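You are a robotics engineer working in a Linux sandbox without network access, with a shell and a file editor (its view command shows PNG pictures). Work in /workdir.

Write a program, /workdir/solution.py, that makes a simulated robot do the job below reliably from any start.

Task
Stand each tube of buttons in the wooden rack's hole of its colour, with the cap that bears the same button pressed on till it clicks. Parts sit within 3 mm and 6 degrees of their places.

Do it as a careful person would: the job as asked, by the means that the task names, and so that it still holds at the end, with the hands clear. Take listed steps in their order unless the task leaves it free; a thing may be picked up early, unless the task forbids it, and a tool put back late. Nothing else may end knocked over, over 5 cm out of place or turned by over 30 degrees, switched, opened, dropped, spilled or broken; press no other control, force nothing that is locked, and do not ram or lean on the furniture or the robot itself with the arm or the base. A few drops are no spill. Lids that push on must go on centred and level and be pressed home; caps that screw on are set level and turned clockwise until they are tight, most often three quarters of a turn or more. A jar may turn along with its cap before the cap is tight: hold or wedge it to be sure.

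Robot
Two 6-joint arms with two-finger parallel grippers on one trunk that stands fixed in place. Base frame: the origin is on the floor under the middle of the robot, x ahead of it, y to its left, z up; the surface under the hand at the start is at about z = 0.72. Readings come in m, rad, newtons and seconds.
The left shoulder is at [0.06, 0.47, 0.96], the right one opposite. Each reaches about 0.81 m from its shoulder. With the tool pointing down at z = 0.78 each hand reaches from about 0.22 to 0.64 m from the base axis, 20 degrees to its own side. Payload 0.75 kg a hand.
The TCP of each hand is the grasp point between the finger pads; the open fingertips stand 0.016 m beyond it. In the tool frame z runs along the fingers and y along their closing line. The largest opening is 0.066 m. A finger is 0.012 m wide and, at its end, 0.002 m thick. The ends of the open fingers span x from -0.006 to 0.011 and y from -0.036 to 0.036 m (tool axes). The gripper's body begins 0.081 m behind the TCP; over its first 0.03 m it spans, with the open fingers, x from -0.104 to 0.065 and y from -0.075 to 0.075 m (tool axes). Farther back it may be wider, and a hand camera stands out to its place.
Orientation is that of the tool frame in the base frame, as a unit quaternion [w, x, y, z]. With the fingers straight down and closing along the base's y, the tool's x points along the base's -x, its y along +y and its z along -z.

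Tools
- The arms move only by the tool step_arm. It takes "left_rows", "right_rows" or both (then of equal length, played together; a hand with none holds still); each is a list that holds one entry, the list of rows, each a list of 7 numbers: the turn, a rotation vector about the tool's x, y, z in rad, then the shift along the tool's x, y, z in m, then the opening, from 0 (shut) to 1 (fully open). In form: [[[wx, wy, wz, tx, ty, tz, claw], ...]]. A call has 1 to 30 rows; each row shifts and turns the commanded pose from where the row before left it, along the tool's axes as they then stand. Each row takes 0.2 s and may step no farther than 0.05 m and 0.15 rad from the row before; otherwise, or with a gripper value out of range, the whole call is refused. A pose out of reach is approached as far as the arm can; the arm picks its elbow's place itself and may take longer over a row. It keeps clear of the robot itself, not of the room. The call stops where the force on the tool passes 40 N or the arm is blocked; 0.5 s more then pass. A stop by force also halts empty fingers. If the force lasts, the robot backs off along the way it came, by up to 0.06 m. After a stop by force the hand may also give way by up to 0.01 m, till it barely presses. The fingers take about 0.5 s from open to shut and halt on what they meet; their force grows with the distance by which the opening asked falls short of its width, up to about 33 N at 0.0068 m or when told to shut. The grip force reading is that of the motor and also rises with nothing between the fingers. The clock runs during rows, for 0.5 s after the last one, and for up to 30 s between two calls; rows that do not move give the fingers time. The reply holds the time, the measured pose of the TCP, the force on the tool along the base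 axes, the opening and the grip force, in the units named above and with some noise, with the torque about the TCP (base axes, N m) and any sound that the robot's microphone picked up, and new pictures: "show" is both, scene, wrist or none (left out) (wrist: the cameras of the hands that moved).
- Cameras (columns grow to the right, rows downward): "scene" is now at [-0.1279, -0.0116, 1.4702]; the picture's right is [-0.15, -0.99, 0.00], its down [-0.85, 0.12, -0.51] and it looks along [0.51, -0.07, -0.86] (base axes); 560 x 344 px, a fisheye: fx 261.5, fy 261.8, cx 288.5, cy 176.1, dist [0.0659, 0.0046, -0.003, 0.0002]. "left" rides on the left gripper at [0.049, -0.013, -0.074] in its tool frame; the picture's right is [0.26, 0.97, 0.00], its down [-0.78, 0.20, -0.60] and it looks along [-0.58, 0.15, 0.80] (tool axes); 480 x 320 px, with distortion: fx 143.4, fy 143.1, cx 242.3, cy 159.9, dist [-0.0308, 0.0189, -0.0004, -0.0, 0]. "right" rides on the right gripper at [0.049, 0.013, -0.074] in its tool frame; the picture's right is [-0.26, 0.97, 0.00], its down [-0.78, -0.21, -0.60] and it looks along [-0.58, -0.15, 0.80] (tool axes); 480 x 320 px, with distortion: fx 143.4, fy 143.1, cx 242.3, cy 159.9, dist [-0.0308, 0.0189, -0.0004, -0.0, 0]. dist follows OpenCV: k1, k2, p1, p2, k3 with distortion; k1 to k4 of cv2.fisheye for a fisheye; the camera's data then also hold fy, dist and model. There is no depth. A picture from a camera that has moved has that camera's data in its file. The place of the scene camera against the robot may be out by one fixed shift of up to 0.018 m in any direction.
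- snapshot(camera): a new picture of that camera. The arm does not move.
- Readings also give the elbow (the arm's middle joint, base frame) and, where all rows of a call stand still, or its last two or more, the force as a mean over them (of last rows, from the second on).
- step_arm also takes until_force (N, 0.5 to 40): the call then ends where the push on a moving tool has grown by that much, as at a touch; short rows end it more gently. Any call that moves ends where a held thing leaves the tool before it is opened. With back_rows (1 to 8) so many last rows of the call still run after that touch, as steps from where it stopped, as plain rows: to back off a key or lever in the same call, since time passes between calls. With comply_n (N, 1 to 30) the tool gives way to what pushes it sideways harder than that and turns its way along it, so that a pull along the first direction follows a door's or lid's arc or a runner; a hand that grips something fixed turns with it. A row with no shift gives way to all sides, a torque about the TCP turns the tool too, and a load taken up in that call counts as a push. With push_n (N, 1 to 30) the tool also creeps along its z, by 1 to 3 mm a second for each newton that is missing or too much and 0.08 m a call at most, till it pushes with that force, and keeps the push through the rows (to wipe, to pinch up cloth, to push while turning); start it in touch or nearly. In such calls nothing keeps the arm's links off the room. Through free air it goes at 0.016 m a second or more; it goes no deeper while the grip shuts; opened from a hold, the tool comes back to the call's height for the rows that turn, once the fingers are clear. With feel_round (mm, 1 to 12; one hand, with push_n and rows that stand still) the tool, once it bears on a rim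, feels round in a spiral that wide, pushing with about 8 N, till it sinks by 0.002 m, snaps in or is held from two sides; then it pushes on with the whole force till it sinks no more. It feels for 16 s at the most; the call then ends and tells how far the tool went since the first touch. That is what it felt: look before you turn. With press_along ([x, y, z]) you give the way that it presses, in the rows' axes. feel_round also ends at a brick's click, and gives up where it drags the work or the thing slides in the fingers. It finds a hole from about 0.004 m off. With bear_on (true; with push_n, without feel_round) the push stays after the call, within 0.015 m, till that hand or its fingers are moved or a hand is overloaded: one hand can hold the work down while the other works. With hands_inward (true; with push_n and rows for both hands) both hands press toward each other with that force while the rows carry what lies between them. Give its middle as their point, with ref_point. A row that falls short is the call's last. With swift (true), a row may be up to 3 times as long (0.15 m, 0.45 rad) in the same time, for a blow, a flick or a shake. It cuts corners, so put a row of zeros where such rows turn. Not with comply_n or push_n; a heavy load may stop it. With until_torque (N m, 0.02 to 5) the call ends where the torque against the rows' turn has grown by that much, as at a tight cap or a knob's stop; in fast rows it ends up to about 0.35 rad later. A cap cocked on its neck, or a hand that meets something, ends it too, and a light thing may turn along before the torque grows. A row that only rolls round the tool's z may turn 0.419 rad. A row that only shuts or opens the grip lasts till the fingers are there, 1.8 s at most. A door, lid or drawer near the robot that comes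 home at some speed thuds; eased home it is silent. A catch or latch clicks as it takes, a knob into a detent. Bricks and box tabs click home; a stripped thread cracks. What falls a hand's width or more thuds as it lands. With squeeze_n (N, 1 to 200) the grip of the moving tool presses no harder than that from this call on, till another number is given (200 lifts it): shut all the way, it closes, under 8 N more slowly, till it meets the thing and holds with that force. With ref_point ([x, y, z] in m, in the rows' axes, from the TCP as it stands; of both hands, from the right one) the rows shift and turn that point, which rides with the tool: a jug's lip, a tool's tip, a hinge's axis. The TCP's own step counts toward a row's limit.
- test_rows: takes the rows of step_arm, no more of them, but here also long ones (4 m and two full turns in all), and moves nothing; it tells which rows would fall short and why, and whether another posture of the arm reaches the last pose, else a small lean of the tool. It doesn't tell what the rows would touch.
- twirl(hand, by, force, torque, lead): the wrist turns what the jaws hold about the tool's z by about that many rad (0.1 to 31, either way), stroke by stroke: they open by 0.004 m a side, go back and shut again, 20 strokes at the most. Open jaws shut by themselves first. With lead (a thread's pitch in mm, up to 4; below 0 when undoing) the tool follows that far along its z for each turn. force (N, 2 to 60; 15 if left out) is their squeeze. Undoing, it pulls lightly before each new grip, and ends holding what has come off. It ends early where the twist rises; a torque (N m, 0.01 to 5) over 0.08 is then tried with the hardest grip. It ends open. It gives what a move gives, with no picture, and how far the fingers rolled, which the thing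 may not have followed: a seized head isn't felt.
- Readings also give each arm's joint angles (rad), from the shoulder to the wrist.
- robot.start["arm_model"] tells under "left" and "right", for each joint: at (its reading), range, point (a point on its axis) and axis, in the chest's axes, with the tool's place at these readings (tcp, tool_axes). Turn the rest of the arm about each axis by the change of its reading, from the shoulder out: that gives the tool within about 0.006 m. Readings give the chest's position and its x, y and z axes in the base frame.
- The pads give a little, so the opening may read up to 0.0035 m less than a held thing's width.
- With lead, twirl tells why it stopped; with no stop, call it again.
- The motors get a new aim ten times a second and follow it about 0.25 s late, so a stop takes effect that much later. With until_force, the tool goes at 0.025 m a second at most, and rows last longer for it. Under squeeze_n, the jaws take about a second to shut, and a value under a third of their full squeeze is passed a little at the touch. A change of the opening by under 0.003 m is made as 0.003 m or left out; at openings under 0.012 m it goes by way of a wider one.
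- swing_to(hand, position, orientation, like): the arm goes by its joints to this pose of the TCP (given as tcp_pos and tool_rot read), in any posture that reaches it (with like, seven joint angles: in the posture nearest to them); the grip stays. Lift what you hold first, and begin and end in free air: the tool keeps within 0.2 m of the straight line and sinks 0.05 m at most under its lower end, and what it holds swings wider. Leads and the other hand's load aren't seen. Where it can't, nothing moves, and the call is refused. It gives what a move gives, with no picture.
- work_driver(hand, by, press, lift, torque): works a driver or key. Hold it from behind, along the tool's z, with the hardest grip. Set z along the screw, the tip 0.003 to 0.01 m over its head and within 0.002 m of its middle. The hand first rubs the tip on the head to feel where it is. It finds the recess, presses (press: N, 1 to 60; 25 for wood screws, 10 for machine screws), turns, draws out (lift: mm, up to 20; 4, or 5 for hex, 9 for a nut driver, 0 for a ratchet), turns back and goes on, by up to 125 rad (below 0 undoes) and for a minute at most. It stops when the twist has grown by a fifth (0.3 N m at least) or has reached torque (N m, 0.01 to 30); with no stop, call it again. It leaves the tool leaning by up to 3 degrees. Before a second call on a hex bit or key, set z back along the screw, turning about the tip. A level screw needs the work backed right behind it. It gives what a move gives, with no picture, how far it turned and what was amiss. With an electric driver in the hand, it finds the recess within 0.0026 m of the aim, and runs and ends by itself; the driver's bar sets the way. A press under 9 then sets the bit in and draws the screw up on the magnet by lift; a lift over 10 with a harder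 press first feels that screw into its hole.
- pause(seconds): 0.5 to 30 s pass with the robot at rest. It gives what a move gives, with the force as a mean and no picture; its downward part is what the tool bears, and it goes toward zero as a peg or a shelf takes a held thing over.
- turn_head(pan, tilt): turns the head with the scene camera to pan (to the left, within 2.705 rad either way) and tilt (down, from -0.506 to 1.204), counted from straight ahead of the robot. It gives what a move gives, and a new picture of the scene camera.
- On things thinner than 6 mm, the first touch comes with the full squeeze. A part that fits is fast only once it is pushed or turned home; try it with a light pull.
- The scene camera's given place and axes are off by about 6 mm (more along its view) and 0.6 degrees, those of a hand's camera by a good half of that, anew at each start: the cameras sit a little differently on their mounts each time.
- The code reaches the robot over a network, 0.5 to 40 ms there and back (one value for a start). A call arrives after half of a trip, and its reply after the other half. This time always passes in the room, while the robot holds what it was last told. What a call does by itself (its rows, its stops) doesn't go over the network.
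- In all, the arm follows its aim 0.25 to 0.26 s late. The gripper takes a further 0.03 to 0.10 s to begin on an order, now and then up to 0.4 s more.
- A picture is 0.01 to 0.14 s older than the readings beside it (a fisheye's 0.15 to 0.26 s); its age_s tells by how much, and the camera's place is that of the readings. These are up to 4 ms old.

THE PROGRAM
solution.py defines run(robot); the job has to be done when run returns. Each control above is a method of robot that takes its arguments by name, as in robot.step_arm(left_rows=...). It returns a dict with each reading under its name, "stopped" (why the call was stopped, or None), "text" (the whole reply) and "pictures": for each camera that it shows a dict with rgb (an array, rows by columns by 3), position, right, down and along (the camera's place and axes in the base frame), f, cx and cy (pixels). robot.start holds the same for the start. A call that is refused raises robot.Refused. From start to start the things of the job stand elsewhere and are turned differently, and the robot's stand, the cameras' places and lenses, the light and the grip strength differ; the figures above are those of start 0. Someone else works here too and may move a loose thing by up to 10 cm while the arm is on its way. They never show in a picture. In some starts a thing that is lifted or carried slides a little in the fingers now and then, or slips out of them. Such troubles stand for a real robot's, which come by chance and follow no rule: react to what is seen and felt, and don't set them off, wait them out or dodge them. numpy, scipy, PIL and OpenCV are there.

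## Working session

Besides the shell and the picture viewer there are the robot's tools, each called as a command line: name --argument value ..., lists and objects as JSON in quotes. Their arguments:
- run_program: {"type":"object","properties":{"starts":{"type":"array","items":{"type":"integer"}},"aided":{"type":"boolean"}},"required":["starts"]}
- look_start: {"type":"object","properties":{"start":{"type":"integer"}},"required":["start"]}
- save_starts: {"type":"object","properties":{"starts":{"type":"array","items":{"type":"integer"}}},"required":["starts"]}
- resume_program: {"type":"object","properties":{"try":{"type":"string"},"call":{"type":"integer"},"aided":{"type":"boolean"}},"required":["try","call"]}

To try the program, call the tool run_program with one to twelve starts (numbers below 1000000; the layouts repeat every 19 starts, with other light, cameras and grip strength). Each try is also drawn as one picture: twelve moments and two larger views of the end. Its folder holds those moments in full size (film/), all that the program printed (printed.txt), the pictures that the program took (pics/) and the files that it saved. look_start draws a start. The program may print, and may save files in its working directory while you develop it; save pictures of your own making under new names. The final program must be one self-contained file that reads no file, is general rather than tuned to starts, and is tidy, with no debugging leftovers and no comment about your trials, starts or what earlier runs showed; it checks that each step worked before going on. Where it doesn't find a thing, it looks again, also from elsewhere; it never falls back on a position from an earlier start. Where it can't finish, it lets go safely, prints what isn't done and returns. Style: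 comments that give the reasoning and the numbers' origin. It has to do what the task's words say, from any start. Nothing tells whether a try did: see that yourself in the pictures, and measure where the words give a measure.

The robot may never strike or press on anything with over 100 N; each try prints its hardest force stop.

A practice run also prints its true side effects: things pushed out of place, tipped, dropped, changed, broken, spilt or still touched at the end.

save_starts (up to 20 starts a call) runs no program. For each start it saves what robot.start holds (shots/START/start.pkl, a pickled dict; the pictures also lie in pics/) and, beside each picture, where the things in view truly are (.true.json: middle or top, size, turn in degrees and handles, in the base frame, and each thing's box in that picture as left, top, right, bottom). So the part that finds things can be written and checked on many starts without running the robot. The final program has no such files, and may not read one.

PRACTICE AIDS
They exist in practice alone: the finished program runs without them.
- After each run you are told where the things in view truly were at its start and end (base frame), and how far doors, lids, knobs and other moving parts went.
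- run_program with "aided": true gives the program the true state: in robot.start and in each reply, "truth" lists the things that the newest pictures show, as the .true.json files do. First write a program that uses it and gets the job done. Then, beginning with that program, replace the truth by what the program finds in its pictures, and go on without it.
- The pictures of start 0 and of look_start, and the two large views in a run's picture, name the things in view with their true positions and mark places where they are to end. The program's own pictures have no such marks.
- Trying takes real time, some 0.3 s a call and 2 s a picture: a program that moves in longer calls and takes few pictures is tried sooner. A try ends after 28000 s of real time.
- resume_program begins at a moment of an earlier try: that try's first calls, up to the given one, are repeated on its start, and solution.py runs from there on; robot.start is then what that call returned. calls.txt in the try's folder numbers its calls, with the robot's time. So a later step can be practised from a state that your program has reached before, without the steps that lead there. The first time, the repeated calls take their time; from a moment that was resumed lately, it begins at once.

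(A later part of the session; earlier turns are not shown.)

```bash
        for arm in self.arms:
            for pose in poses:
                yield self.lookout(arm, *pose)

    def search(self, things, views, more):
        """Take more and more pictures, till all these things are found."""
        while any(thing.xy is None for thing in things):
            view = next(more, None)
            if view is None:
                return
            views.append(view)
            self.locate([thing for thing in things if thing.xy is None], views)

    def find_lost(self, arm, thing):
        """Look for a thing: first near the hand, then from the head, then all over the table."""
        def pictures():
            p = arm.pose()[0]
            yield self.look(arm)
            for turn in (0, 0.9, -0.9):
                back = rot([0, 0, arm.bearing(p) + turn]) @ [-0.07, 0, 0]
                yield self.look(arm, self.view_from(arm, at(np.maximum(p + back, [0.27, -1, 0]), 0.97), 0.1, turn))
            yield self.align(self.head_view())
            yield from self.more_lookouts(LOOKOUTS)

        thing.xy = None
        self.search([thing], [], pictures())

    def locate(self, things, views):
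        """Give each thing the place that the pictures speak for most, if its outline fits there."""
        o, Q = self.rack()
        for kind in ("tube", "cap"):        # tubes first: they hide caps, and their tops look like caps
            wanted, posts = [thing for thing in things if thing.kind == kind], self.posts()
            if not wanted:
                continue
            depths = [screen(view, (o, Q), posts) for view in views]
            total = sum(votes(view, kind, depth) for view, depth in zip(views, depths))
            total[(np.abs((CELLS - o) @ Q)[..., :2] < RACK_HALF + 0.012).all(-1)] = -1
            for post in posts:
                total[np.linalg.norm(CELLS[..., :2] - post[:2], axis=-1) < 0.025] = -1
            for thing in wanted:
                score, places = total[..., COLOURS.index(thing.colour)], []
                while len(places) < 5 and score.max() > 0.15:
                    foot = CELLS[np.unravel_index(score.argmax(), score.shape)]
                    merit, xy = self.examine(thing, foot, views, depths) if kind == "cap" else (score.max(), foot[:2])
                    places.append((merit / (1 + sum(norm(xy - miss) < 0.02 for miss in thing.missed)), xy))
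                    score[np.linalg.norm(CELLS - foot, axis=-1) < 0.03] = -1
                merit, xy = max(places, key=lambda place: place[0], default=(0, None))
                dbg('locate', thing.name, [(round(float(m), 2), np.round(p, 3).tolist()) for m, p in places])
                if merit > 0.25:
                    thing.xy = xy

    def examine(self, cap, foot, views, depths):
        """Merit and place of what may be a cap, by its outline in the three pictures that show it
        best. Spools and round keys fit to about 0.4, caps to 0.7 and more."""
        sizes = []
        for view, depth in zip(views, depths):
            uv = view.project(foot + ring(0.02, 0.014, 12))
            clear = view.sees(uv) & (view.read(depth, uv) > norm((foot - view.c)[:2]))
            sizes.append(cv2.contourArea(np.float32(uv)) * (clear.mean() > 0.8))
        fits = [fit_thing(views[k], cap, foot, UP, foot, standing(0.004))
                for k in np.argsort(sizes)[-3:] if sizes[k] > max(130, 0.3 * max(sizes))]
        if not fits:
            return (0.3 if len(views) > 4 else 0), foot[:2]     # too small to tell; the hand will see
        merit = np.mean([match(shares) for _, _, shares in fits])
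        return merit * (merit > 0.55), np.mean([found[:2] for found, _, _ in fits], 0)

    def find_again(self, arm, thing, within):
        """Measure a thing that the hand is coming at; it must be about where it was."""
        view, foot = self.look(arm), at(thing.xy, TABLE)
        foot, _, shares = fit_thing(view, thing, foot, UP, foot, standing(within / 2))
        colour = likeness(view, thing.kind, foot[None], np.full(view.free.shape, np.inf))[0, COLOURS.index(thing.colour)]
        dbg('again', thing.name, (foot - at(thing.xy, TABLE)) * 1e3, match(shares), float(colour), TRUTH(self, thing, foot))
        if not (match(shares) > 0.6 and not colour < 0.05 or match(shares) > 0.3 and colour > 0.25):
            thing.missed.append(thing.xy)
            thing.xy = None
            raise Trouble(f"the {thing.name} is not where it was")
        shift, thing.xy = norm(foot[:2] - thing.xy), foot[:2]
        if shift > within:
            raise Trouble(f"the {thing.name} is {shift:.3f} m from where it was")
        return foot

    def see_held(self):
        """Measure the held thing. It is taken to have slid only if that fits much better."""
        hold, view = self.hold, self.look(self.hold.arm)
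        hide_holes(view, self.rack())
        W = np.kron(np.eye(2), view.tool)

        def fit(foot, axis, shift, slide, turn):
            """The pads leave it free to shift between them and to turn about their closing line."""
            spread = W @ np.diag([shift, 0.0005, slide, 0.01, turn, 0.01]) ** 2 @ W.T
            return fit_thing(view, hold.thing, foot, axis, foot + axis * ((view.tcp - foot) @ axis), spread)

        foot, axis = hold.pose()
        still, slid = fit(foot, axis, 0.0008, 0.0008, 0.012), fit(foot, axis, 0.0025, 0.005, 0.08)
        if max(still[2].sum(), slid[2].sum()) < 2:
            slid = fit(foot, axis, 0.005, 0.008, 0.3)
        was = hold.foot, hold.lean
        if slid[2].sum() > max(still[2].sum() + 1.2, 2.2):
            still = fit(*slid[:2], 0.0015, 0.003, 0.04)
            axis = view.tool.T @ still[1]
            lean = np.arctan2(-axis[0], -axis[2])
            if abs(lean - hold.lean) > 0.04:        # less is within the fit's scatter
                hold.lean = lean
        if still[2].sum() > 1.5:
            hold.foot = view.tool.T @ (still[0] - view.tcp)
        dbg('held', hold.thing.name, (hold.foot - was[0]) * 1e3, hold.lean - was[1], 'sup', still[2].sum(), slid[2].sum(), view.shows_rack, TRUTH(self, hold.thing, *hold.pose()))
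        return view

    def at_home(self, view, thing):
        """Whether a picture shows the thing upright in its place."""
        home = self.home(thing)
        foot, axis, shares = fit_thing(view, thing, home, UP, home, np.diag([0.002] * 3 + [0.02] * 3) ** 2)
        top = foot + thing.height * (axis - UP) - home
        dbg('HOME', thing.name, top * 1e3, shares, TRUTH(self, thing, home))
        return shares[:2].mean() > 0.4 and norm(top) < 0.005
E
python3 - <<'E'
s=open('/workdir/src/35_find.py').read()
s=s.replace('''    view.likeness = best[0]  # DEV
    return np.array(best[1:]) if best[0] > 0.45 else None
''','''    view.likeness = best[0]  # DEV
    if best[0] < 0.55:      # the rack itself scores about 0.9
        return None
    # The drawing fits nearly as well one hole farther on; the label's seven colours decide.
    Q, readings = rot([0, 0, best[3]]), []
    for shift in (0, -1, 1):
        o = at(best[1:3], RACK_TOP) + shift * (HOLE_U[1] - HOLE_U[0]) * Q[:, 0]
        uv = view.project(patches(o, Q))
        colours = view.read(view.colours, uv)
        colours[..., 0] -= 4 * np.maximum(view.read(view.tint, uv) - 0.15, 0)
        colours = np.clip(colours, 0, 1).mean(1)
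        order = linear_sum_assignment(-colours)[1]
        readings.append((colours[range(7), order].sum() - 0.3 * abs(shift), [*o[:2], best[3]], list(order)))
    view.readings = readings  # DEV
    merit, *found = max(readings)
    return found if merit > 3 else None
''').replace('''    """The rack's x, y and heading, by a drawing of it laid on a plan view of the table."""''','''    """The rack's x, y and heading, by a drawing of it laid on a plan view of the table, and the
    colour of each hole; None if it is not there."""''')
s=s.replace('''def hide_holes(''','''def standing(within):
    """The spread of a thing that stands on the table, whose height is known to a millimetre."""
    return np.diag([within, within, 0.001, 0.003, 0.003, 0.003]) ** 2


def hide_holes(''')
open('/workdir/src/35_find.py','w').write(s)
E
cat > src/50_plan.py <<'E'


# -------------------------------------------------------------------- planning
LEANS = np.arange(-4, 9) * 0.1          # of the fingers from the plumb; alike at pick and place
TURNS = np.arange(-11, 13) * np.pi / 12     # of the lean's heading from the arm's own
PLAY = 0.014                            # how much wider than a thing the fingers come at it


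def hand_points(gap):
    """Points a centimetre apart on the fingers, the camera and the gripper's body (tool axes)."""
    def filled(*spans):
        return block(*[np.linspace(a, b, int((b - a) / 0.011) + 2) if a < b else [a] for a, b in spans])

    parts = [filled((-0.104, 0.065), (-0.075, 0.075), (-0.081, -0.081)),
             filled((0.065, 0.065), (-0.075, 0.075), (-0.12, -0.092)),
             filled((0.035, 0.067), (-0.03, 0.03), (-0.068, -0.068))]
    for s in (-1, 1):
        V = finger_hull(gap, s).reshape(4, 4, 3)
        V = np.concatenate([V, (V[:, 1:2] + V[:, 3:]) / 2], 1)
        parts += [V[:-1] + t * np.diff(V, axis=0) for t in (0, 0.25, 0.5, 0.75)]
    return np.vstack([part.reshape(-1, 3) for part in parts])


def grasp_foot(kind, lean):
    """The foot of an upright thing in the axes of the tool that takes it at this lean.

    Its axis crosses the pads' middle line. A tube is held 15 mm below its top, so that the hand
    stays above the others; a cap at half its height, the fingertips 2 mm above the table."""
    if kind == "tube":
        point, height = [0.003, 0, 0.002], TUBE_H - 0.015
    else:
        point, height = [0.0035, 0, 0.016 - (0.006 - 0.0054 * abs(np.sin(lean))) / np.cos(lean)], CAP_H / 2
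    return point - height * tool_axes(0, lean).T @ UP


def clearance(X, posts, rack):
    """Least distance of each set of points X from the upright posts (x, y, radius, top),
    from the rack and from the deck. All stand on the table, so the way down is as free."""
    def solid(side, above):
        return np.where((side > 0) & (above > 0), np.hypot(side, above), np.maximum(side, above)).min(-1)

    side = np.abs((X - rack[0]) @ rack[1])[..., :2] - RACK_HALF
    least = np.minimum(solid(side.max(-1), X[..., 2] - RACK_TOP),
                       solid(X[..., 0] - DECK_FRONT, X[..., 2] - DECK_TOP))
    for x, y, radius, top in posts.tolist():
        least = np.minimum(least, solid(np.hypot(X[..., 0] - x, X[..., 1] - y) - radius, X[..., 2] - top))
    return least


def strain(q):
    """Cost of postures. With the elbow nearly straight, friction reads as a force near the
    40 N stop; with the wrist nearly straight, its two rolling joints spin."""
    cost = (6 * np.maximum(1.15 - q[..., 2], 0) ** 2 + 15 * np.maximum(0.6 - q[..., 4], 0) ** 2
            + 0.05 * (q[..., 3] ** 2 + q[..., 5] ** 2) + 10 * np.maximum(q[..., 2] - 2.6, 0))
    return np.where((q[..., 2] > 0.55) & (q[..., 4] > 0.28), cost, np.inf)


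def pose_costs(arm, place, leans, feet, gap, posts, rack, clutter):
    """For each lean, and the thing's foot in the tool's axes that goes with it, the cost and
    the tool axes of the best way to have that foot at `place`, and straight above it."""
    headings = Rotation.from_rotvec(np.outer(arm.bearing(place) + TURNS, UP)).as_matrix()
    R = headings @ np.array([tool_axes(0, lean) for lean in leans])[:, None]
    offset = -np.einsum("ltij,lj->lti", R, np.array(feet))
    cost = np.max([strain(arm.solve(foot + offset, R)) for foot in (place, at(place, CLEAR))], 0)
    cost += 0.1 * TURNS ** 2 + (np.asarray(leans)[:, None] - 0.3) ** 2
    ok = np.isfinite(cost)
    X = np.float32((place + offset[ok])[:, None] + hand_points(gap) @ R[ok].transpose(0, 2, 1))
    room = clearance(X, posts[np.linalg.norm(posts[:, :2] - place[:2], axis=1) < 0.17], rack)
    # The clutter is only roughly known, so it makes a pose dear but never rules it out.
    least = np.minimum(room, clutter.distance(X).min(-1, initial=1))
    cost[ok] += np.where(room > 0.002, 4 * np.clip(1 - least / 0.014, 0, 1.2) ** 2, np.inf)
    return cost.min(1), R[np.arange(len(leans)), cost.argmin(1)]
E
cat > src/60_job.py <<'E'


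# --------------------------------------------------------------------- the job
# Where else to try if a part will not go in: along and across the fingers' lean. The pads
# centre it across, so the error along is the likelier one.
SEARCH = np.array([[0, 0], [0, 0], [2, 0], [-2, 0], [0, 2], [0, -2], [4, 0], [-4, 0]]) * 1e-3


class Job(Sight):
    """Plans the carries and makes them."""

    def __init__(self, robot):
        super().__init__(robot)
        self.table = None       # the outline of what is known to be table
        self.last = None, None  # the arm that worked last, and the thing that it set down

    # ------------------------------------------------------------ what to do next
    def costs(self, arm, thing, place, hold=None, full=False):
        """Costs and tool axes, by lean, of taking a thing from a place or leaving it there."""
        leans = [hold.lean] if hold else LEANS
        feet = [hold.foot] if hold else [grasp_foot(thing.kind, lean) for lean in leans]
        play = PLAY if place[2] < TABLE + 0.005 else PLAY / 2
        return pose_costs(arm, place, leans, feet, 2 * thing.radius + play, self.posts(thing, full),
                          self.rack(), self.clutter)

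    def stance(self, hold, place):
        cost, R = self.costs(hold.arm, hold.thing, place, hold)
        if not np.isfinite(cost[0]):
            raise Trouble(f"no room for the {hold.arm.side} hand with the {hold.thing.name}")
        return R[0]

    def spots(self, thing, near=0.0):
        """Free places in front of the rack to set a thing down, the nearer to y = `near` the better."""
        o, Q = self.rack()
        places = o + block(np.arange(-0.3, 0.31, 0.02), np.arange(-0.18, -0.085, 0.015), [TABLE - RACK_TOP]) @ Q.T
        posts = self.posts(thing)
        room = np.min(np.linalg.norm(places[:, None, :2] - posts[:, :2], axis=2) - posts[:, 2], 1, initial=1)
        room = np.minimum(room, self.clutter.distance(places))
        merit = np.minimum(room, 0.06) - 0.1 * np.abs(places[:, 1] - near) - np.maximum(0.27 - places[:, 0], 0)
        chosen = []
        for k in np.argsort(-merit):
            if room[k] > 0.035 and places[k, 0] > DECK_FRONT + 0.045 and len(chosen) < 8 \
                    and cv2.pointPolygonTest(self.table, tuple(places[k, :2]), True) > -0.015 \
                    and all(norm(places[k] - spot) > 0.04 for spot in chosen):
                chosen.append(places[k])
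        return chosen

    def plan(self, thing, direct, relay):
        """Cost, arm, lean and goal of the best next carry: home, or to a spot on the way there."""
        def both(place, full=False):
            return np.array([self.costs(arm, thing, place, full=full)[0] for arm in self.arms])

        take, leave = both(at(thing.xy, TABLE)), both(self.home(thing))
        for arm, lean in thing.failed:      # try it another way
            take[self.arms.index(arm)] += 0.5 * (np.abs(LEANS - lean) < 0.15)
        plans = [(take + leave + (0 if direct else np.inf), None)]
        for spot in self.spots(thing) if relay else []:
            there = both(spot, not direct)
            plans.append((take + there + (there + leave).min() + 1.5, spot))
        cost, spot = min(plans, key=lambda plan: plan[0].min())
        k, lean = np.unravel_index(cost.argmin(), cost.shape)
        return cost.min(), self.arms[k], LEANS[lean], spot

    def shut_in(self, thing):
        """Whether the tubes, once in the rack, would bar the way to it."""
        now, later = (min(self.costs(arm, thing, at(thing.xy, TABLE), full=full)[0].min() for arm in self.arms)
                      for full in (False, True))
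        return later > now + 2

    def next_step(self):
        """The cheapest carry that is open: first what would be shut in, then tubes, then caps."""
        seated = {thing.colour for thing in self.things if thing.done}
        loose = [thing for thing in self.things if thing.xy is not None and thing.carries < 8]
        ready = [thing for thing in loose if thing.kind == "tube" or thing.colour in seated]
        for things in ([thing for thing in loose if self.shut_in(thing)],
                       [thing for thing in ready if thing.kind == "tube"], ready):
            for relay in (False, True):
                plans = [(*self.plan(thing, thing in ready, relay), thing) for thing in things]
                best = min(plans, default=[np.inf],
                           key=lambda plan: plan[0] + 0.5 * (plan[1] is not self.last[0]) - 2 * (plan[4] is self.last[1]))
                if best[0] < (np.inf if relay else 2.5):
                    return best
        return None

    # ------------------------------------------------------------------- handling
    def pick(self, arm, thing, lean):
        """Take a thing off the table, looking again at each stage of the way down."""
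        hold = Hold(arm, thing, grasp_foot(thing.kind, lean), lean)
        R = self.stance(hold, at(thing.xy, TABLE))
        arm.opening = OPEN
        self.go(arm, at(thing.xy - (R @ hold.foot)[:2], CLEAR + 0.04), R)
        self.find_again(arm, thing, 0.012)
        R = self.stance(hold, at(thing.xy, TABLE))
        arm.opening = 2 * thing.radius + PLAY
        for above, near in ((0.04 if thing.kind == "tube" else 0.03, 0.003), (0, 0.0013)):
            target = at(thing.xy, TABLE + above)
            arm.move(target - R @ hold.foot, R, step=0.02 if above else 0.007)
            arm.settle(target, R, hold.foot, near, 0.0015 + above / 8)
            foot = self.find_again(arm, thing, 0.006 if above else 0.004)
        p, axes = arm.pose()
        hold.foot = axes.T @ (foot - p) * [1, 0, 1]     # the pads will centre it
        arm.grip(0)
        self.check_grip(hold)
        self.hold, thing.xy = hold, None
        self.see_held()
        arm.move(at(p, CLEAR) - (R @ hold.foot)[2] * UP, R, step=0.015)
        self.check_grip(hold)
        self.see_held()
        return hold

    def check_grip(self, hold):
        """The pads give by up to 3.5 mm, so the gap reads that much less than the thing."""
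        if not -0.0045 < hold.arm.gap - 2 * hold.thing.radius < 0.002:
            raise Trouble(f"the {hold.thing.name} is not in the fingers (gap {hold.arm.gap:.4f} m)")

    def hover(self, hold, place, z):
        """Carry the held thing till its foot is at the height z above a place, and measure it."""
        for _ in range(3):
            lean, R = hold.lean, self.stance(hold, place)
            self.go(hold.arm, at(place, CLEAR) - R @ hold.foot, R)
            hold.arm.move(at(place, z) - R @ hold.foot, R)
            self.check_grip(hold)
            view = self.see_held()
            if hold.lean == lean:
                break
        return R, view

    def release(self, hold, play):
        arm = hold.arm
        arm.relax()
        arm.grip(2 * hold.thing.radius + play)
        self.hold = None
        p, R = arm.pose()
        arm.move(p + 0.035 * UP, R, step=0.009)
        arm.opening = OPEN

    def set_down(self, hold, spot):
        arm, thing = hold.arm, hold.thing
        R, _ = self.hover(hold, spot, TABLE + 0.018)
        arm.move(spot - 0.002 * UP - R @ hold.foot, R, step=0.004, learn=False)
        thing.xy = arm.where(hold.foot)[:2]
        self.release(hold, PLAY)
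        self.find_again(arm, thing, 0.012)
        self.rise(arm, CLEAR + 0.03)

    def enter(self, hold, rim):
        """Find the way into the hole or onto the tube, whose edge is at the height `rim`."""
        arm, thing = hold.arm, hold.thing
        R, view = self.hover(hold, self.home(thing), rim + 0.02)
        if not view.shows_rack:
            raise RackLost("the rack is not where it was")
        for along, across in SEARCH:
            target = at(self.home(thing), rim + 0.005) + along * np.cross(R[:, 1], UP) + across * R[:, 1]
            arm.move(target - R @ hold.foot, R, step=0.005)
            arm.settle(target, R, hold.foot, 0.0014)
            dbg('hover', (arm.where(hold.foot) - target) * 1e3)
            for z in arm.lower(target, R, hold.foot, rim - 0.005, 1.2, 5):
                dbg('feel', (arm.where(hold.foot) - target) * 1e3, arm.force)
            if z < rim - 0.005:
                return R
            arm.move(at(target, rim + 0.015) - R @ hold.foot, R, step=0.006)
            self.check_grip(hold)
            lean = hold.lean
            self.see_held()
            if hold.lean != lean:
                R, _ = self.hover(hold, self.home(thing), rim + 0.02)
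        raise Trouble(f"the {thing.name} does not go in")

    def seat_tube(self, hold):
        arm, tube = hold.arm, hold.thing
        R, home = self.enter(hold, RACK_TOP), self.home(tube)
        arm.move(at((home + arm.where(hold.foot)) / 2, home[2] + 0.001) - R @ hold.foot, R, step=0.005, learn=False)
        dbg('down', (arm.where(hold.foot) - home) * 1e3, arm.force)
        if arm.where(hold.foot)[2] > home[2] + 0.005:
            for z in arm.lower(home, R, hold.foot, home[2] + 0.004, 2, 8):
                dbg('jam', (arm.where(hold.foot) - home) * 1e3, arm.force)
        self.see_held()
        if arm.where(hold.foot)[2] > RACK_TOP - 0.012:
            raise Trouble(f"the {tube.name} does not go down its hole")
        self.release(hold, PLAY / 2)
        tube.done = True
        self.at_home(self.look(arm), tube)

    def click(self, arm, cap, R, point, z, most):
        """Press till the cap is heard to snap home, or `point` sinks past the height z."""
        for _ in arm.lower(self.home(cap), R, point, z, 2.5, most, 2):
            dbg('press', 0, (arm.where(point) - self.home(cap)) * 1e3, arm.force, self.heard)
            if "snap" in self.heard or arm.force[2] > 34:
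                break

    def press_top(self, hold, R):
        """Press on the cap's button with the tips of the shut fingers."""
        arm, top = hold.arm, self.home(hold.thing) + (CAP_H + 0.002) * UP
        tip = np.array([0.0038 + 0.005 * np.sign(hold.lean), 0, 0.016])     # their lowest corner
        arm.grip(0)
        arm.move(top + 0.016 * UP - R @ tip, R)
        arm.move(top + 0.005 * UP - R @ tip, R, step=0.005)
        arm.settle(top + 0.005 * UP, R, tip, 0.0015)
        for z in arm.lower(top, R, tip, top[2] - 0.010, 1, 1):
            dbg('top', (arm.where(tip) - top) * 1e3, arm.force)
        self.click(arm, hold.thing, R, tip, top[2] - 0.010, 33)
        arm.relax()
        arm.move(top + 0.025 * UP - R @ tip, R, step=0.009)
        arm.grip(OPEN)

    def seat_cap(self, hold):
        arm, cap = hold.arm, hold.thing
        self.heard = ""
        R = self.enter(hold, MOUTH)
        if "snap" not in self.heard:
            self.click(arm, cap, R, hold.foot, self.home(cap)[2] - 0.005, 15)
        self.release(hold, PLAY / 2)
        for _ in range(3):
            if not self.at_home(self.look(arm), cap) and False or "snap" in self.heard:
                break
            dbg('TOP')
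            self.press_top(hold, R)
        if "snap" not in self.heard:
            raise Trouble(f"the {cap.name} did not click")
        cap.done = True

    def recover(self, arm, thing):
        """After a mishap: set down what is still held, get the hand clear, find the thing again."""
        dbg('recover', arm.gap, arm.opening, TRUTH(self, thing, arm.pose()[0]))
        hold = self.hold
        if hold and arm.gap > 0.01:
            self.rise(arm, arm.pose()[0][2] + CLEAR - arm.where(hold.foot)[2])
            spots = self.spots(thing, arm.pose()[0][1])
            self.set_down(hold, min(spots, key=lambda spot: self.costs(arm, thing, spot, hold)[0][0]))
            return
        self.hold = None
        if arm.opening == 0 and arm.gap > 0.01:
            arm.grip(arm.gap + PLAY)
        self.rise(arm, CLEAR + 0.04)
        arm.grip(OPEN)
        if thing.xy is None and not thing.done:
            self.find_lost(arm, thing)

    def carry_out(self, arm, lean, spot, thing):
        self.last = arm, None if spot is None else thing
        thing.carries += 1
        try:
            hold = self.pick(arm, thing, lean)
            if spot is not None:
                self.set_down(hold, spot)
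            elif thing.kind == "tube":
                self.seat_tube(hold)
            else:
                self.seat_cap(hold)
        except Trouble as trouble:
            dbg('TROUBLE', thing.name, str(trouble))
            print(f"{thing.name}: {trouble}")
            thing.failed.append((arm, lean))
            self.recover(arm, thing)
            if isinstance(trouble, RackLost):
                self.survey()

    def work(self):
        self.survey()
        o, Q = self.rack()
        corners = o + block(*np.outer([*RACK_HALF, 0], [-1, 1])) @ Q.T
        self.table = cv2.convexHull(np.float32(np.r_[self.posts()[:, :2], corners[:, :2]]))
        dbg('rack', self.state[:3], self.order)
        while step := self.next_step():
            dbg('PLAN', step[4].name, step[1].side, step[0], step[2], step[3], step[4].xy)
            self.carry_out(*step[1:])


def run(robot):
    job = Job(robot)
    job.work()
    for arm in job.arms:
        job.park(arm)
    print("not done:", [thing.name for thing in job.things if not thing.done])
E
python3 - <<'E'
s=open('/workdir/src/10_base.py').read()
s=s.replace('''# -------------------------------------------------------------------- geometry''','''class Stopped(Trouble):
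    """The robot ended a move early."""


class RackLost(Trouble):
    """The rack is not where it was measured."""


# -------------------------------------------------------------------- geometry''')
open('/workdir/src/10_base.py','w').write(s)
s=open('/workdir/src/20_arm.py').read()
s=s.replace('''class Stopped(Trouble):
    """The robot ended a move early."""


''','')
open('/workdir/src/20_arm.py','w').write(s)
s=open('/workdir/dev/hook.py').read()
s=s.replace("_run = run",'''def TRUTH(job, thing, foot, axis=UP):
    for _, _, r in _LOG[::-1]:
        if r.get('pictures'):
            for t in r.get('truth', []):
                if t['name'] == thing.name.replace(' ', ' button '):
                    r0 = [u for u in _LOG[0][2]['truth'] if u['name'] == 'tube rack'][0]; o, Q = job.rack()
                    c = np.array(t['centre']) - at(r0['centre'], RACK_TOP); c = o + Q @ rot([0, 0, -np.radians(r0['yaw'])]) @ c
                    return 'T%s/%s' % (str(np.round((c - foot - axis * thing.height / 2) * 1e3, 1).tolist()).replace(' ', ''), t.get('tilt'))
            return 'T-'
_run = run''')
open('/workdir/dev/hook.py','w').write(s)
E
cat > dev/mkt.sh <<'E'
#!/bin/sh
cd /workdir; cat src/10_base.py src/15_view.py src/20_arm.py src/30_rack.py src/35_find.py src/40_see.py src/50_plan.py src/60_job.py dev/hook.py > solution.py; python3 -m py_compile solution.py
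E
sed -i 's/job.look(arm)/job.snapshot(arm)/; s/gap=v.gap/gap=arm.gap/' dev/ds.py; sed -i 's/Robot.look(job,arm)/Robot.snapshot(job,arm)/' dev/dl.py; sh dev/mkt.sh; python3 -m pyflakes solution.py 2>/dev/null | head
cat > dev/t8.py <<'E'
exec(open('dev/dl.py').read()); exec(src('35_find.py','40_see.py','50_plan.py','60_job.py'))
OUT=[]
def dbg(*a): OUT.append(a)
for run in runs()[int(sys.argv[1])::2]:
    job,D=load(run,Job); vs=[mkview(job,d) for d in D[:15]]; v=vs[0]; v.find_colours(); r,order=rack_in_scene(v); job.order=order
    o,Q=job.rack(); job.head_error=at(r,RACK_TOP),o,Q@rot([0,0,-r[2]]); job.align(v); t0=time.time(); job.locate(job.things,vs)
    posts=job.posts()+[0,0,.003,0]; job.clutter=Clutter(vs[1:],[screen(v,job.rack(),posts) for v in vs[1:]])
    job.table=cv2.convexHull(np.float32(np.r_[job.posts()[:,:2],(o+block(*np.outer([*RACK_HALF,0],[-1,1]))@Q.T)[:,:2]]))
    print(run,np.array(order),np.array([x[0] for x in v.readings]),[None if t.xy is None else round(norm(t.xy-truth(D[14],t.colour,t.kind)[:2])*1e3) for t in job.things],'%.0fs'%(time.time()-t0)); out=[]
    while s:=job.next_step():
        c,arm,lean,spot,th=s; job.last=arm,None if spot is None else th; th.carries+=1
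        out.append('%s%s%s%.1f/%.1f%s'%(th.colour[:3],th.kind[0].upper(),arm.side[0],lean,c,'' if spot is None else '>')) if c>2 or spot is not None else 0
        if spot is None: th.done=True; th.xy=None
        else: th.xy=spot[:2]
    print('   ',' '.join(out),'LEFT',[t.name for t in job.things if not t.done],'%.0fs'%(time.time()-t0))
E
export OMP_NUM_THREADS=1 OPENBLAS_NUM_THREADS=1; python3 dev/t8.py 0 > /tmp/a 2>&1 & python3 dev/t8.py 1 > /tmp/b 2>&1; wait; cat /tmp/a /tmp/b
```

```text
011_start0 [0 1 2 3 4 5 6] [6.17 5.19 5.13] [2, 3, 1, 1, 2, 3, 7, 1, 1, 1, 1, 1, 1, 1] 6s
    yelTl0.8/3.3 redTr0.7/3.0 oraCr0.6/2.0 blaCr0.1/1.6> bluCr0.0/2.1> LEFT [] 17s
012_start1 [0 1 2 3 4 5 6] [6.32 5.17 5.35] [4, 3, 3, 2, 2, 6, 2, 3, 2, 1, 0, 2, 284, 1] 7s
    oraTl0.8/2.4 pinTl0.2/1.6> yelTl0.3/3.7> yelTr0.5/2.2 greCr0.6/2.3 bluCr0.1/1.7> blaCr0.0/1.8> LEFT [] 19s
012_start17 [0 1 2 3 4 5 6] [6.31 5.1  5.26] [4, 7, 4, 4, 3, 4, 1, 0, 1, 1, 1, 1, 1, 0] 5s
    pinTl0.2/2.1> yelTl0.8/2.8 blaCr0.1/1.6> greCr0.2/1.7> bluCr0.1/1.8> LEFT [] 17s
012_start3 [0 1 2 3 4 5 6] [6.35 5.1  5.17] [3, 11, 5, 1, 3, 4, 4, 3, 2, 2, 2, 2, 3, 2] 6s
    oraTl0.5/1.9> pinTl0.5/2.0> redTl0.5/2.4> bluTl0.8/3.0 yelTl0.3/4.3> yelTr0.8/2.6 blaCr0.1/2.1> greCr0.6/2.8 LEFT [] 22s
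012_start5 [0 1 2 3 4 5 6] [6.35 5.14 5.38] [11, 3, 10, 4, 4, 2, 3, None, 1, 2, 1, 1, 1, 1] 6s
    pinTl0.2/2.0> greTl0.7/2.6 oraTl0.2/4.4> oraTr0.8/2.8 greCr0.3/2.1> LEFT ['black cap'] 16s
011_start10 [0 1 2 3 4 5 6] [6.37 5.1  5.41] [4, 5, 3, 1, 11, 6, 4, 0, 2, 0, 1, 1, 0, 0] 8s
    yelTl0.5/2.3 redTl0.2/1.7> oraTl0.0/1.9> LEFT [] 21s
012_start11 [0 1 2 3 4 5 6] [5.84 4.72 5.14] [9, 3, 4, 8, 6, 4, 4, 0, 0, 1, 0, 1, 0, 1] 7s
    greCr0.3/6.0> LEFT [] 21s
012_start2 [0 1 2 3 4 5 6] [6.25 5.28 5.33] [5, 6, 6, 4, 4, 7, 8, 1, 1, 1, 1, 0, 1, 0] 7s
    pinTl0.1/1.7> LEFT [] 18s
012_start4 [0 1 2 3 4 5 6] [6.33 5.15 5.18] [3, 7, 4, 4, 4, 4, 5, 1, 2, 2, 2, 1, 1, 1] 6s
    redTl0.2/1.5> pinTl0.2/1.6> yelTl0.8/3.8 greCr0.7/2.5 blaCr0.1/1.6> bluCr0.1/1.9> LEFT [] 20s
012_start7 [0 1 2 3 4 5 6] [6.36 5.27 5.4 ] [5, 6, 3, 4, 3, 2, 4, 0, 0, 2, 1, 1, 0, 1] 6s
    pinTl0.2/1.5> redTl0.1/1.8> yelTl0.2/3.7> yelTr0.5/2.1 blaCr0.2/1.5> bluCr0.0/1.9> LEFT [] 21s
```

```bash
cd /workdir; ls; ls src dev runs; wc -l src/*; cat dev/mkt.sh; cat dev/hook.py
```

```text
__pycache__
dev
pics
runs
shots
solution.py
src
start0
view
dev:
D.pkl
DS
DS0
V2.pkl
V2b.pkl
a1.py
a10.py
a11.py
a12.py
a13.py
a14.py
a15.py
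a16.py
a2.py
a3.py
a4.py
a5.py
a6.py
a7.py
a8.py
a9.py
c1.py
c2.py
c3.py
c4.py
cam.py
col.npy
dl.py
ds.py
e1.py
e2.py
e3.py
e4.py
e5.py
e6.py
e7.py
e8.py
hook.py
kin.py
lib0.py
ls.py
mk.sh
mkt.sh
p1.py
p2.py
p3.py
s1.py
show.py
sight_truth.py
src_aided
t1.py
t2.py
t3.py
t3s.py
t4.py
t4s.py
t5.py
t6.py
t7.py
t8.py
trk.py
trk2.py
v1.py
v2.py
v3.py
xcommon.py

runs:
002_start1
003_start0
004_start2
005_start3
006_start0
007_start0
008_start0
009_start0
010_start10
011_start0
011_start10
012_start1
012_start11
012_start17
012_start2
012_start3
012_start4
012_start5
012_start7

src:
10_base.py
15_view.py
20_arm.py
30_rack.py
35_find.py
40_see.py
50_plan.py
60_job.py
   91 src/10_base.py
  175 src/15_view.py
  225 src/20_arm.py
  222 src/30_rack.py
  206 src/35_find.py
  281 src/40_see.py
   72 src/50_plan.py
  274 src/60_job.py
 1546 total
#!/bin/sh
cd /workdir; cat src/10_base.py src/15_view.py src/20_arm.py src/30_rack.py src/35_find.py src/40_see.py src/50_plan.py src/60_job.py dev/hook.py > solution.py; python3 -m py_compile solution.py


# ---- development only: record every call ----
import pickle as _pickle, traceback as _tb, sys as _sys
_LOG = []
_OUT = []
def dbg(*a):
    _OUT.append(' '.join(str(np.round(x, 4 if np.abs(x).max() < 1.3 and x.size and np.abs(x).max() < 1.1 else 1).tolist()) if isinstance(x, np.ndarray) else ('%.4g' % x if isinstance(x, float) else str(x)) for x in a))
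    _OUT[-1] = '[%d] ' % (len(_LOG) - 1) + _OUT[-1]
class _Rec:
    def __init__(s, r):
        s._r = r; s.start = r.start; s.Refused = r.Refused; s.last = r.start
        _LOG.append(('start', {}, r.start))
    def __getattr__(s, n):
        f = getattr(s._r, n)
        def g(**k):
            try:
                res = f(**k)
            except s.Refused as e:
                _LOG.append((n, k, {'refused': str(e)})); raise
            _LOG.append((n, k, res)); s.last = res
            return res
        return g
def TRUTH(job, thing, foot, axis=UP):
    for _, _, r in _LOG[::-1]:
        if r.get('pictures'):
            for t in r.get('truth', []):
                if t['name'] == thing.name.replace(' ', ' button '):
                    r0 = [u for u in _LOG[0][2]['truth'] if u['name'] == 'tube rack'][0]; o, Q = job.rack()
                    c = np.array(t['centre']) - at(r0['centre'], RACK_TOP); c = o + Q @ rot([0, 0, -np.radians(r0['yaw'])]) @ c
                    return 'T%s/%s' % (str(np.round((c - foot - axis * thing.height / 2) * 1e3, 1).tolist()).replace(' ', ''), t.get('tilt'))
            return 'T-'
_run = run
def run(robot):
    try:
        _run(_Rec(robot))
    except BaseException:
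        _OUT.append(_tb.format_exc()); raise
    finally:
        _pickle.dump(_LOG, open('log.pkl', 'wb')); open('dbg.txt', 'w').write('\n'.join(_OUT) + '\n')
```

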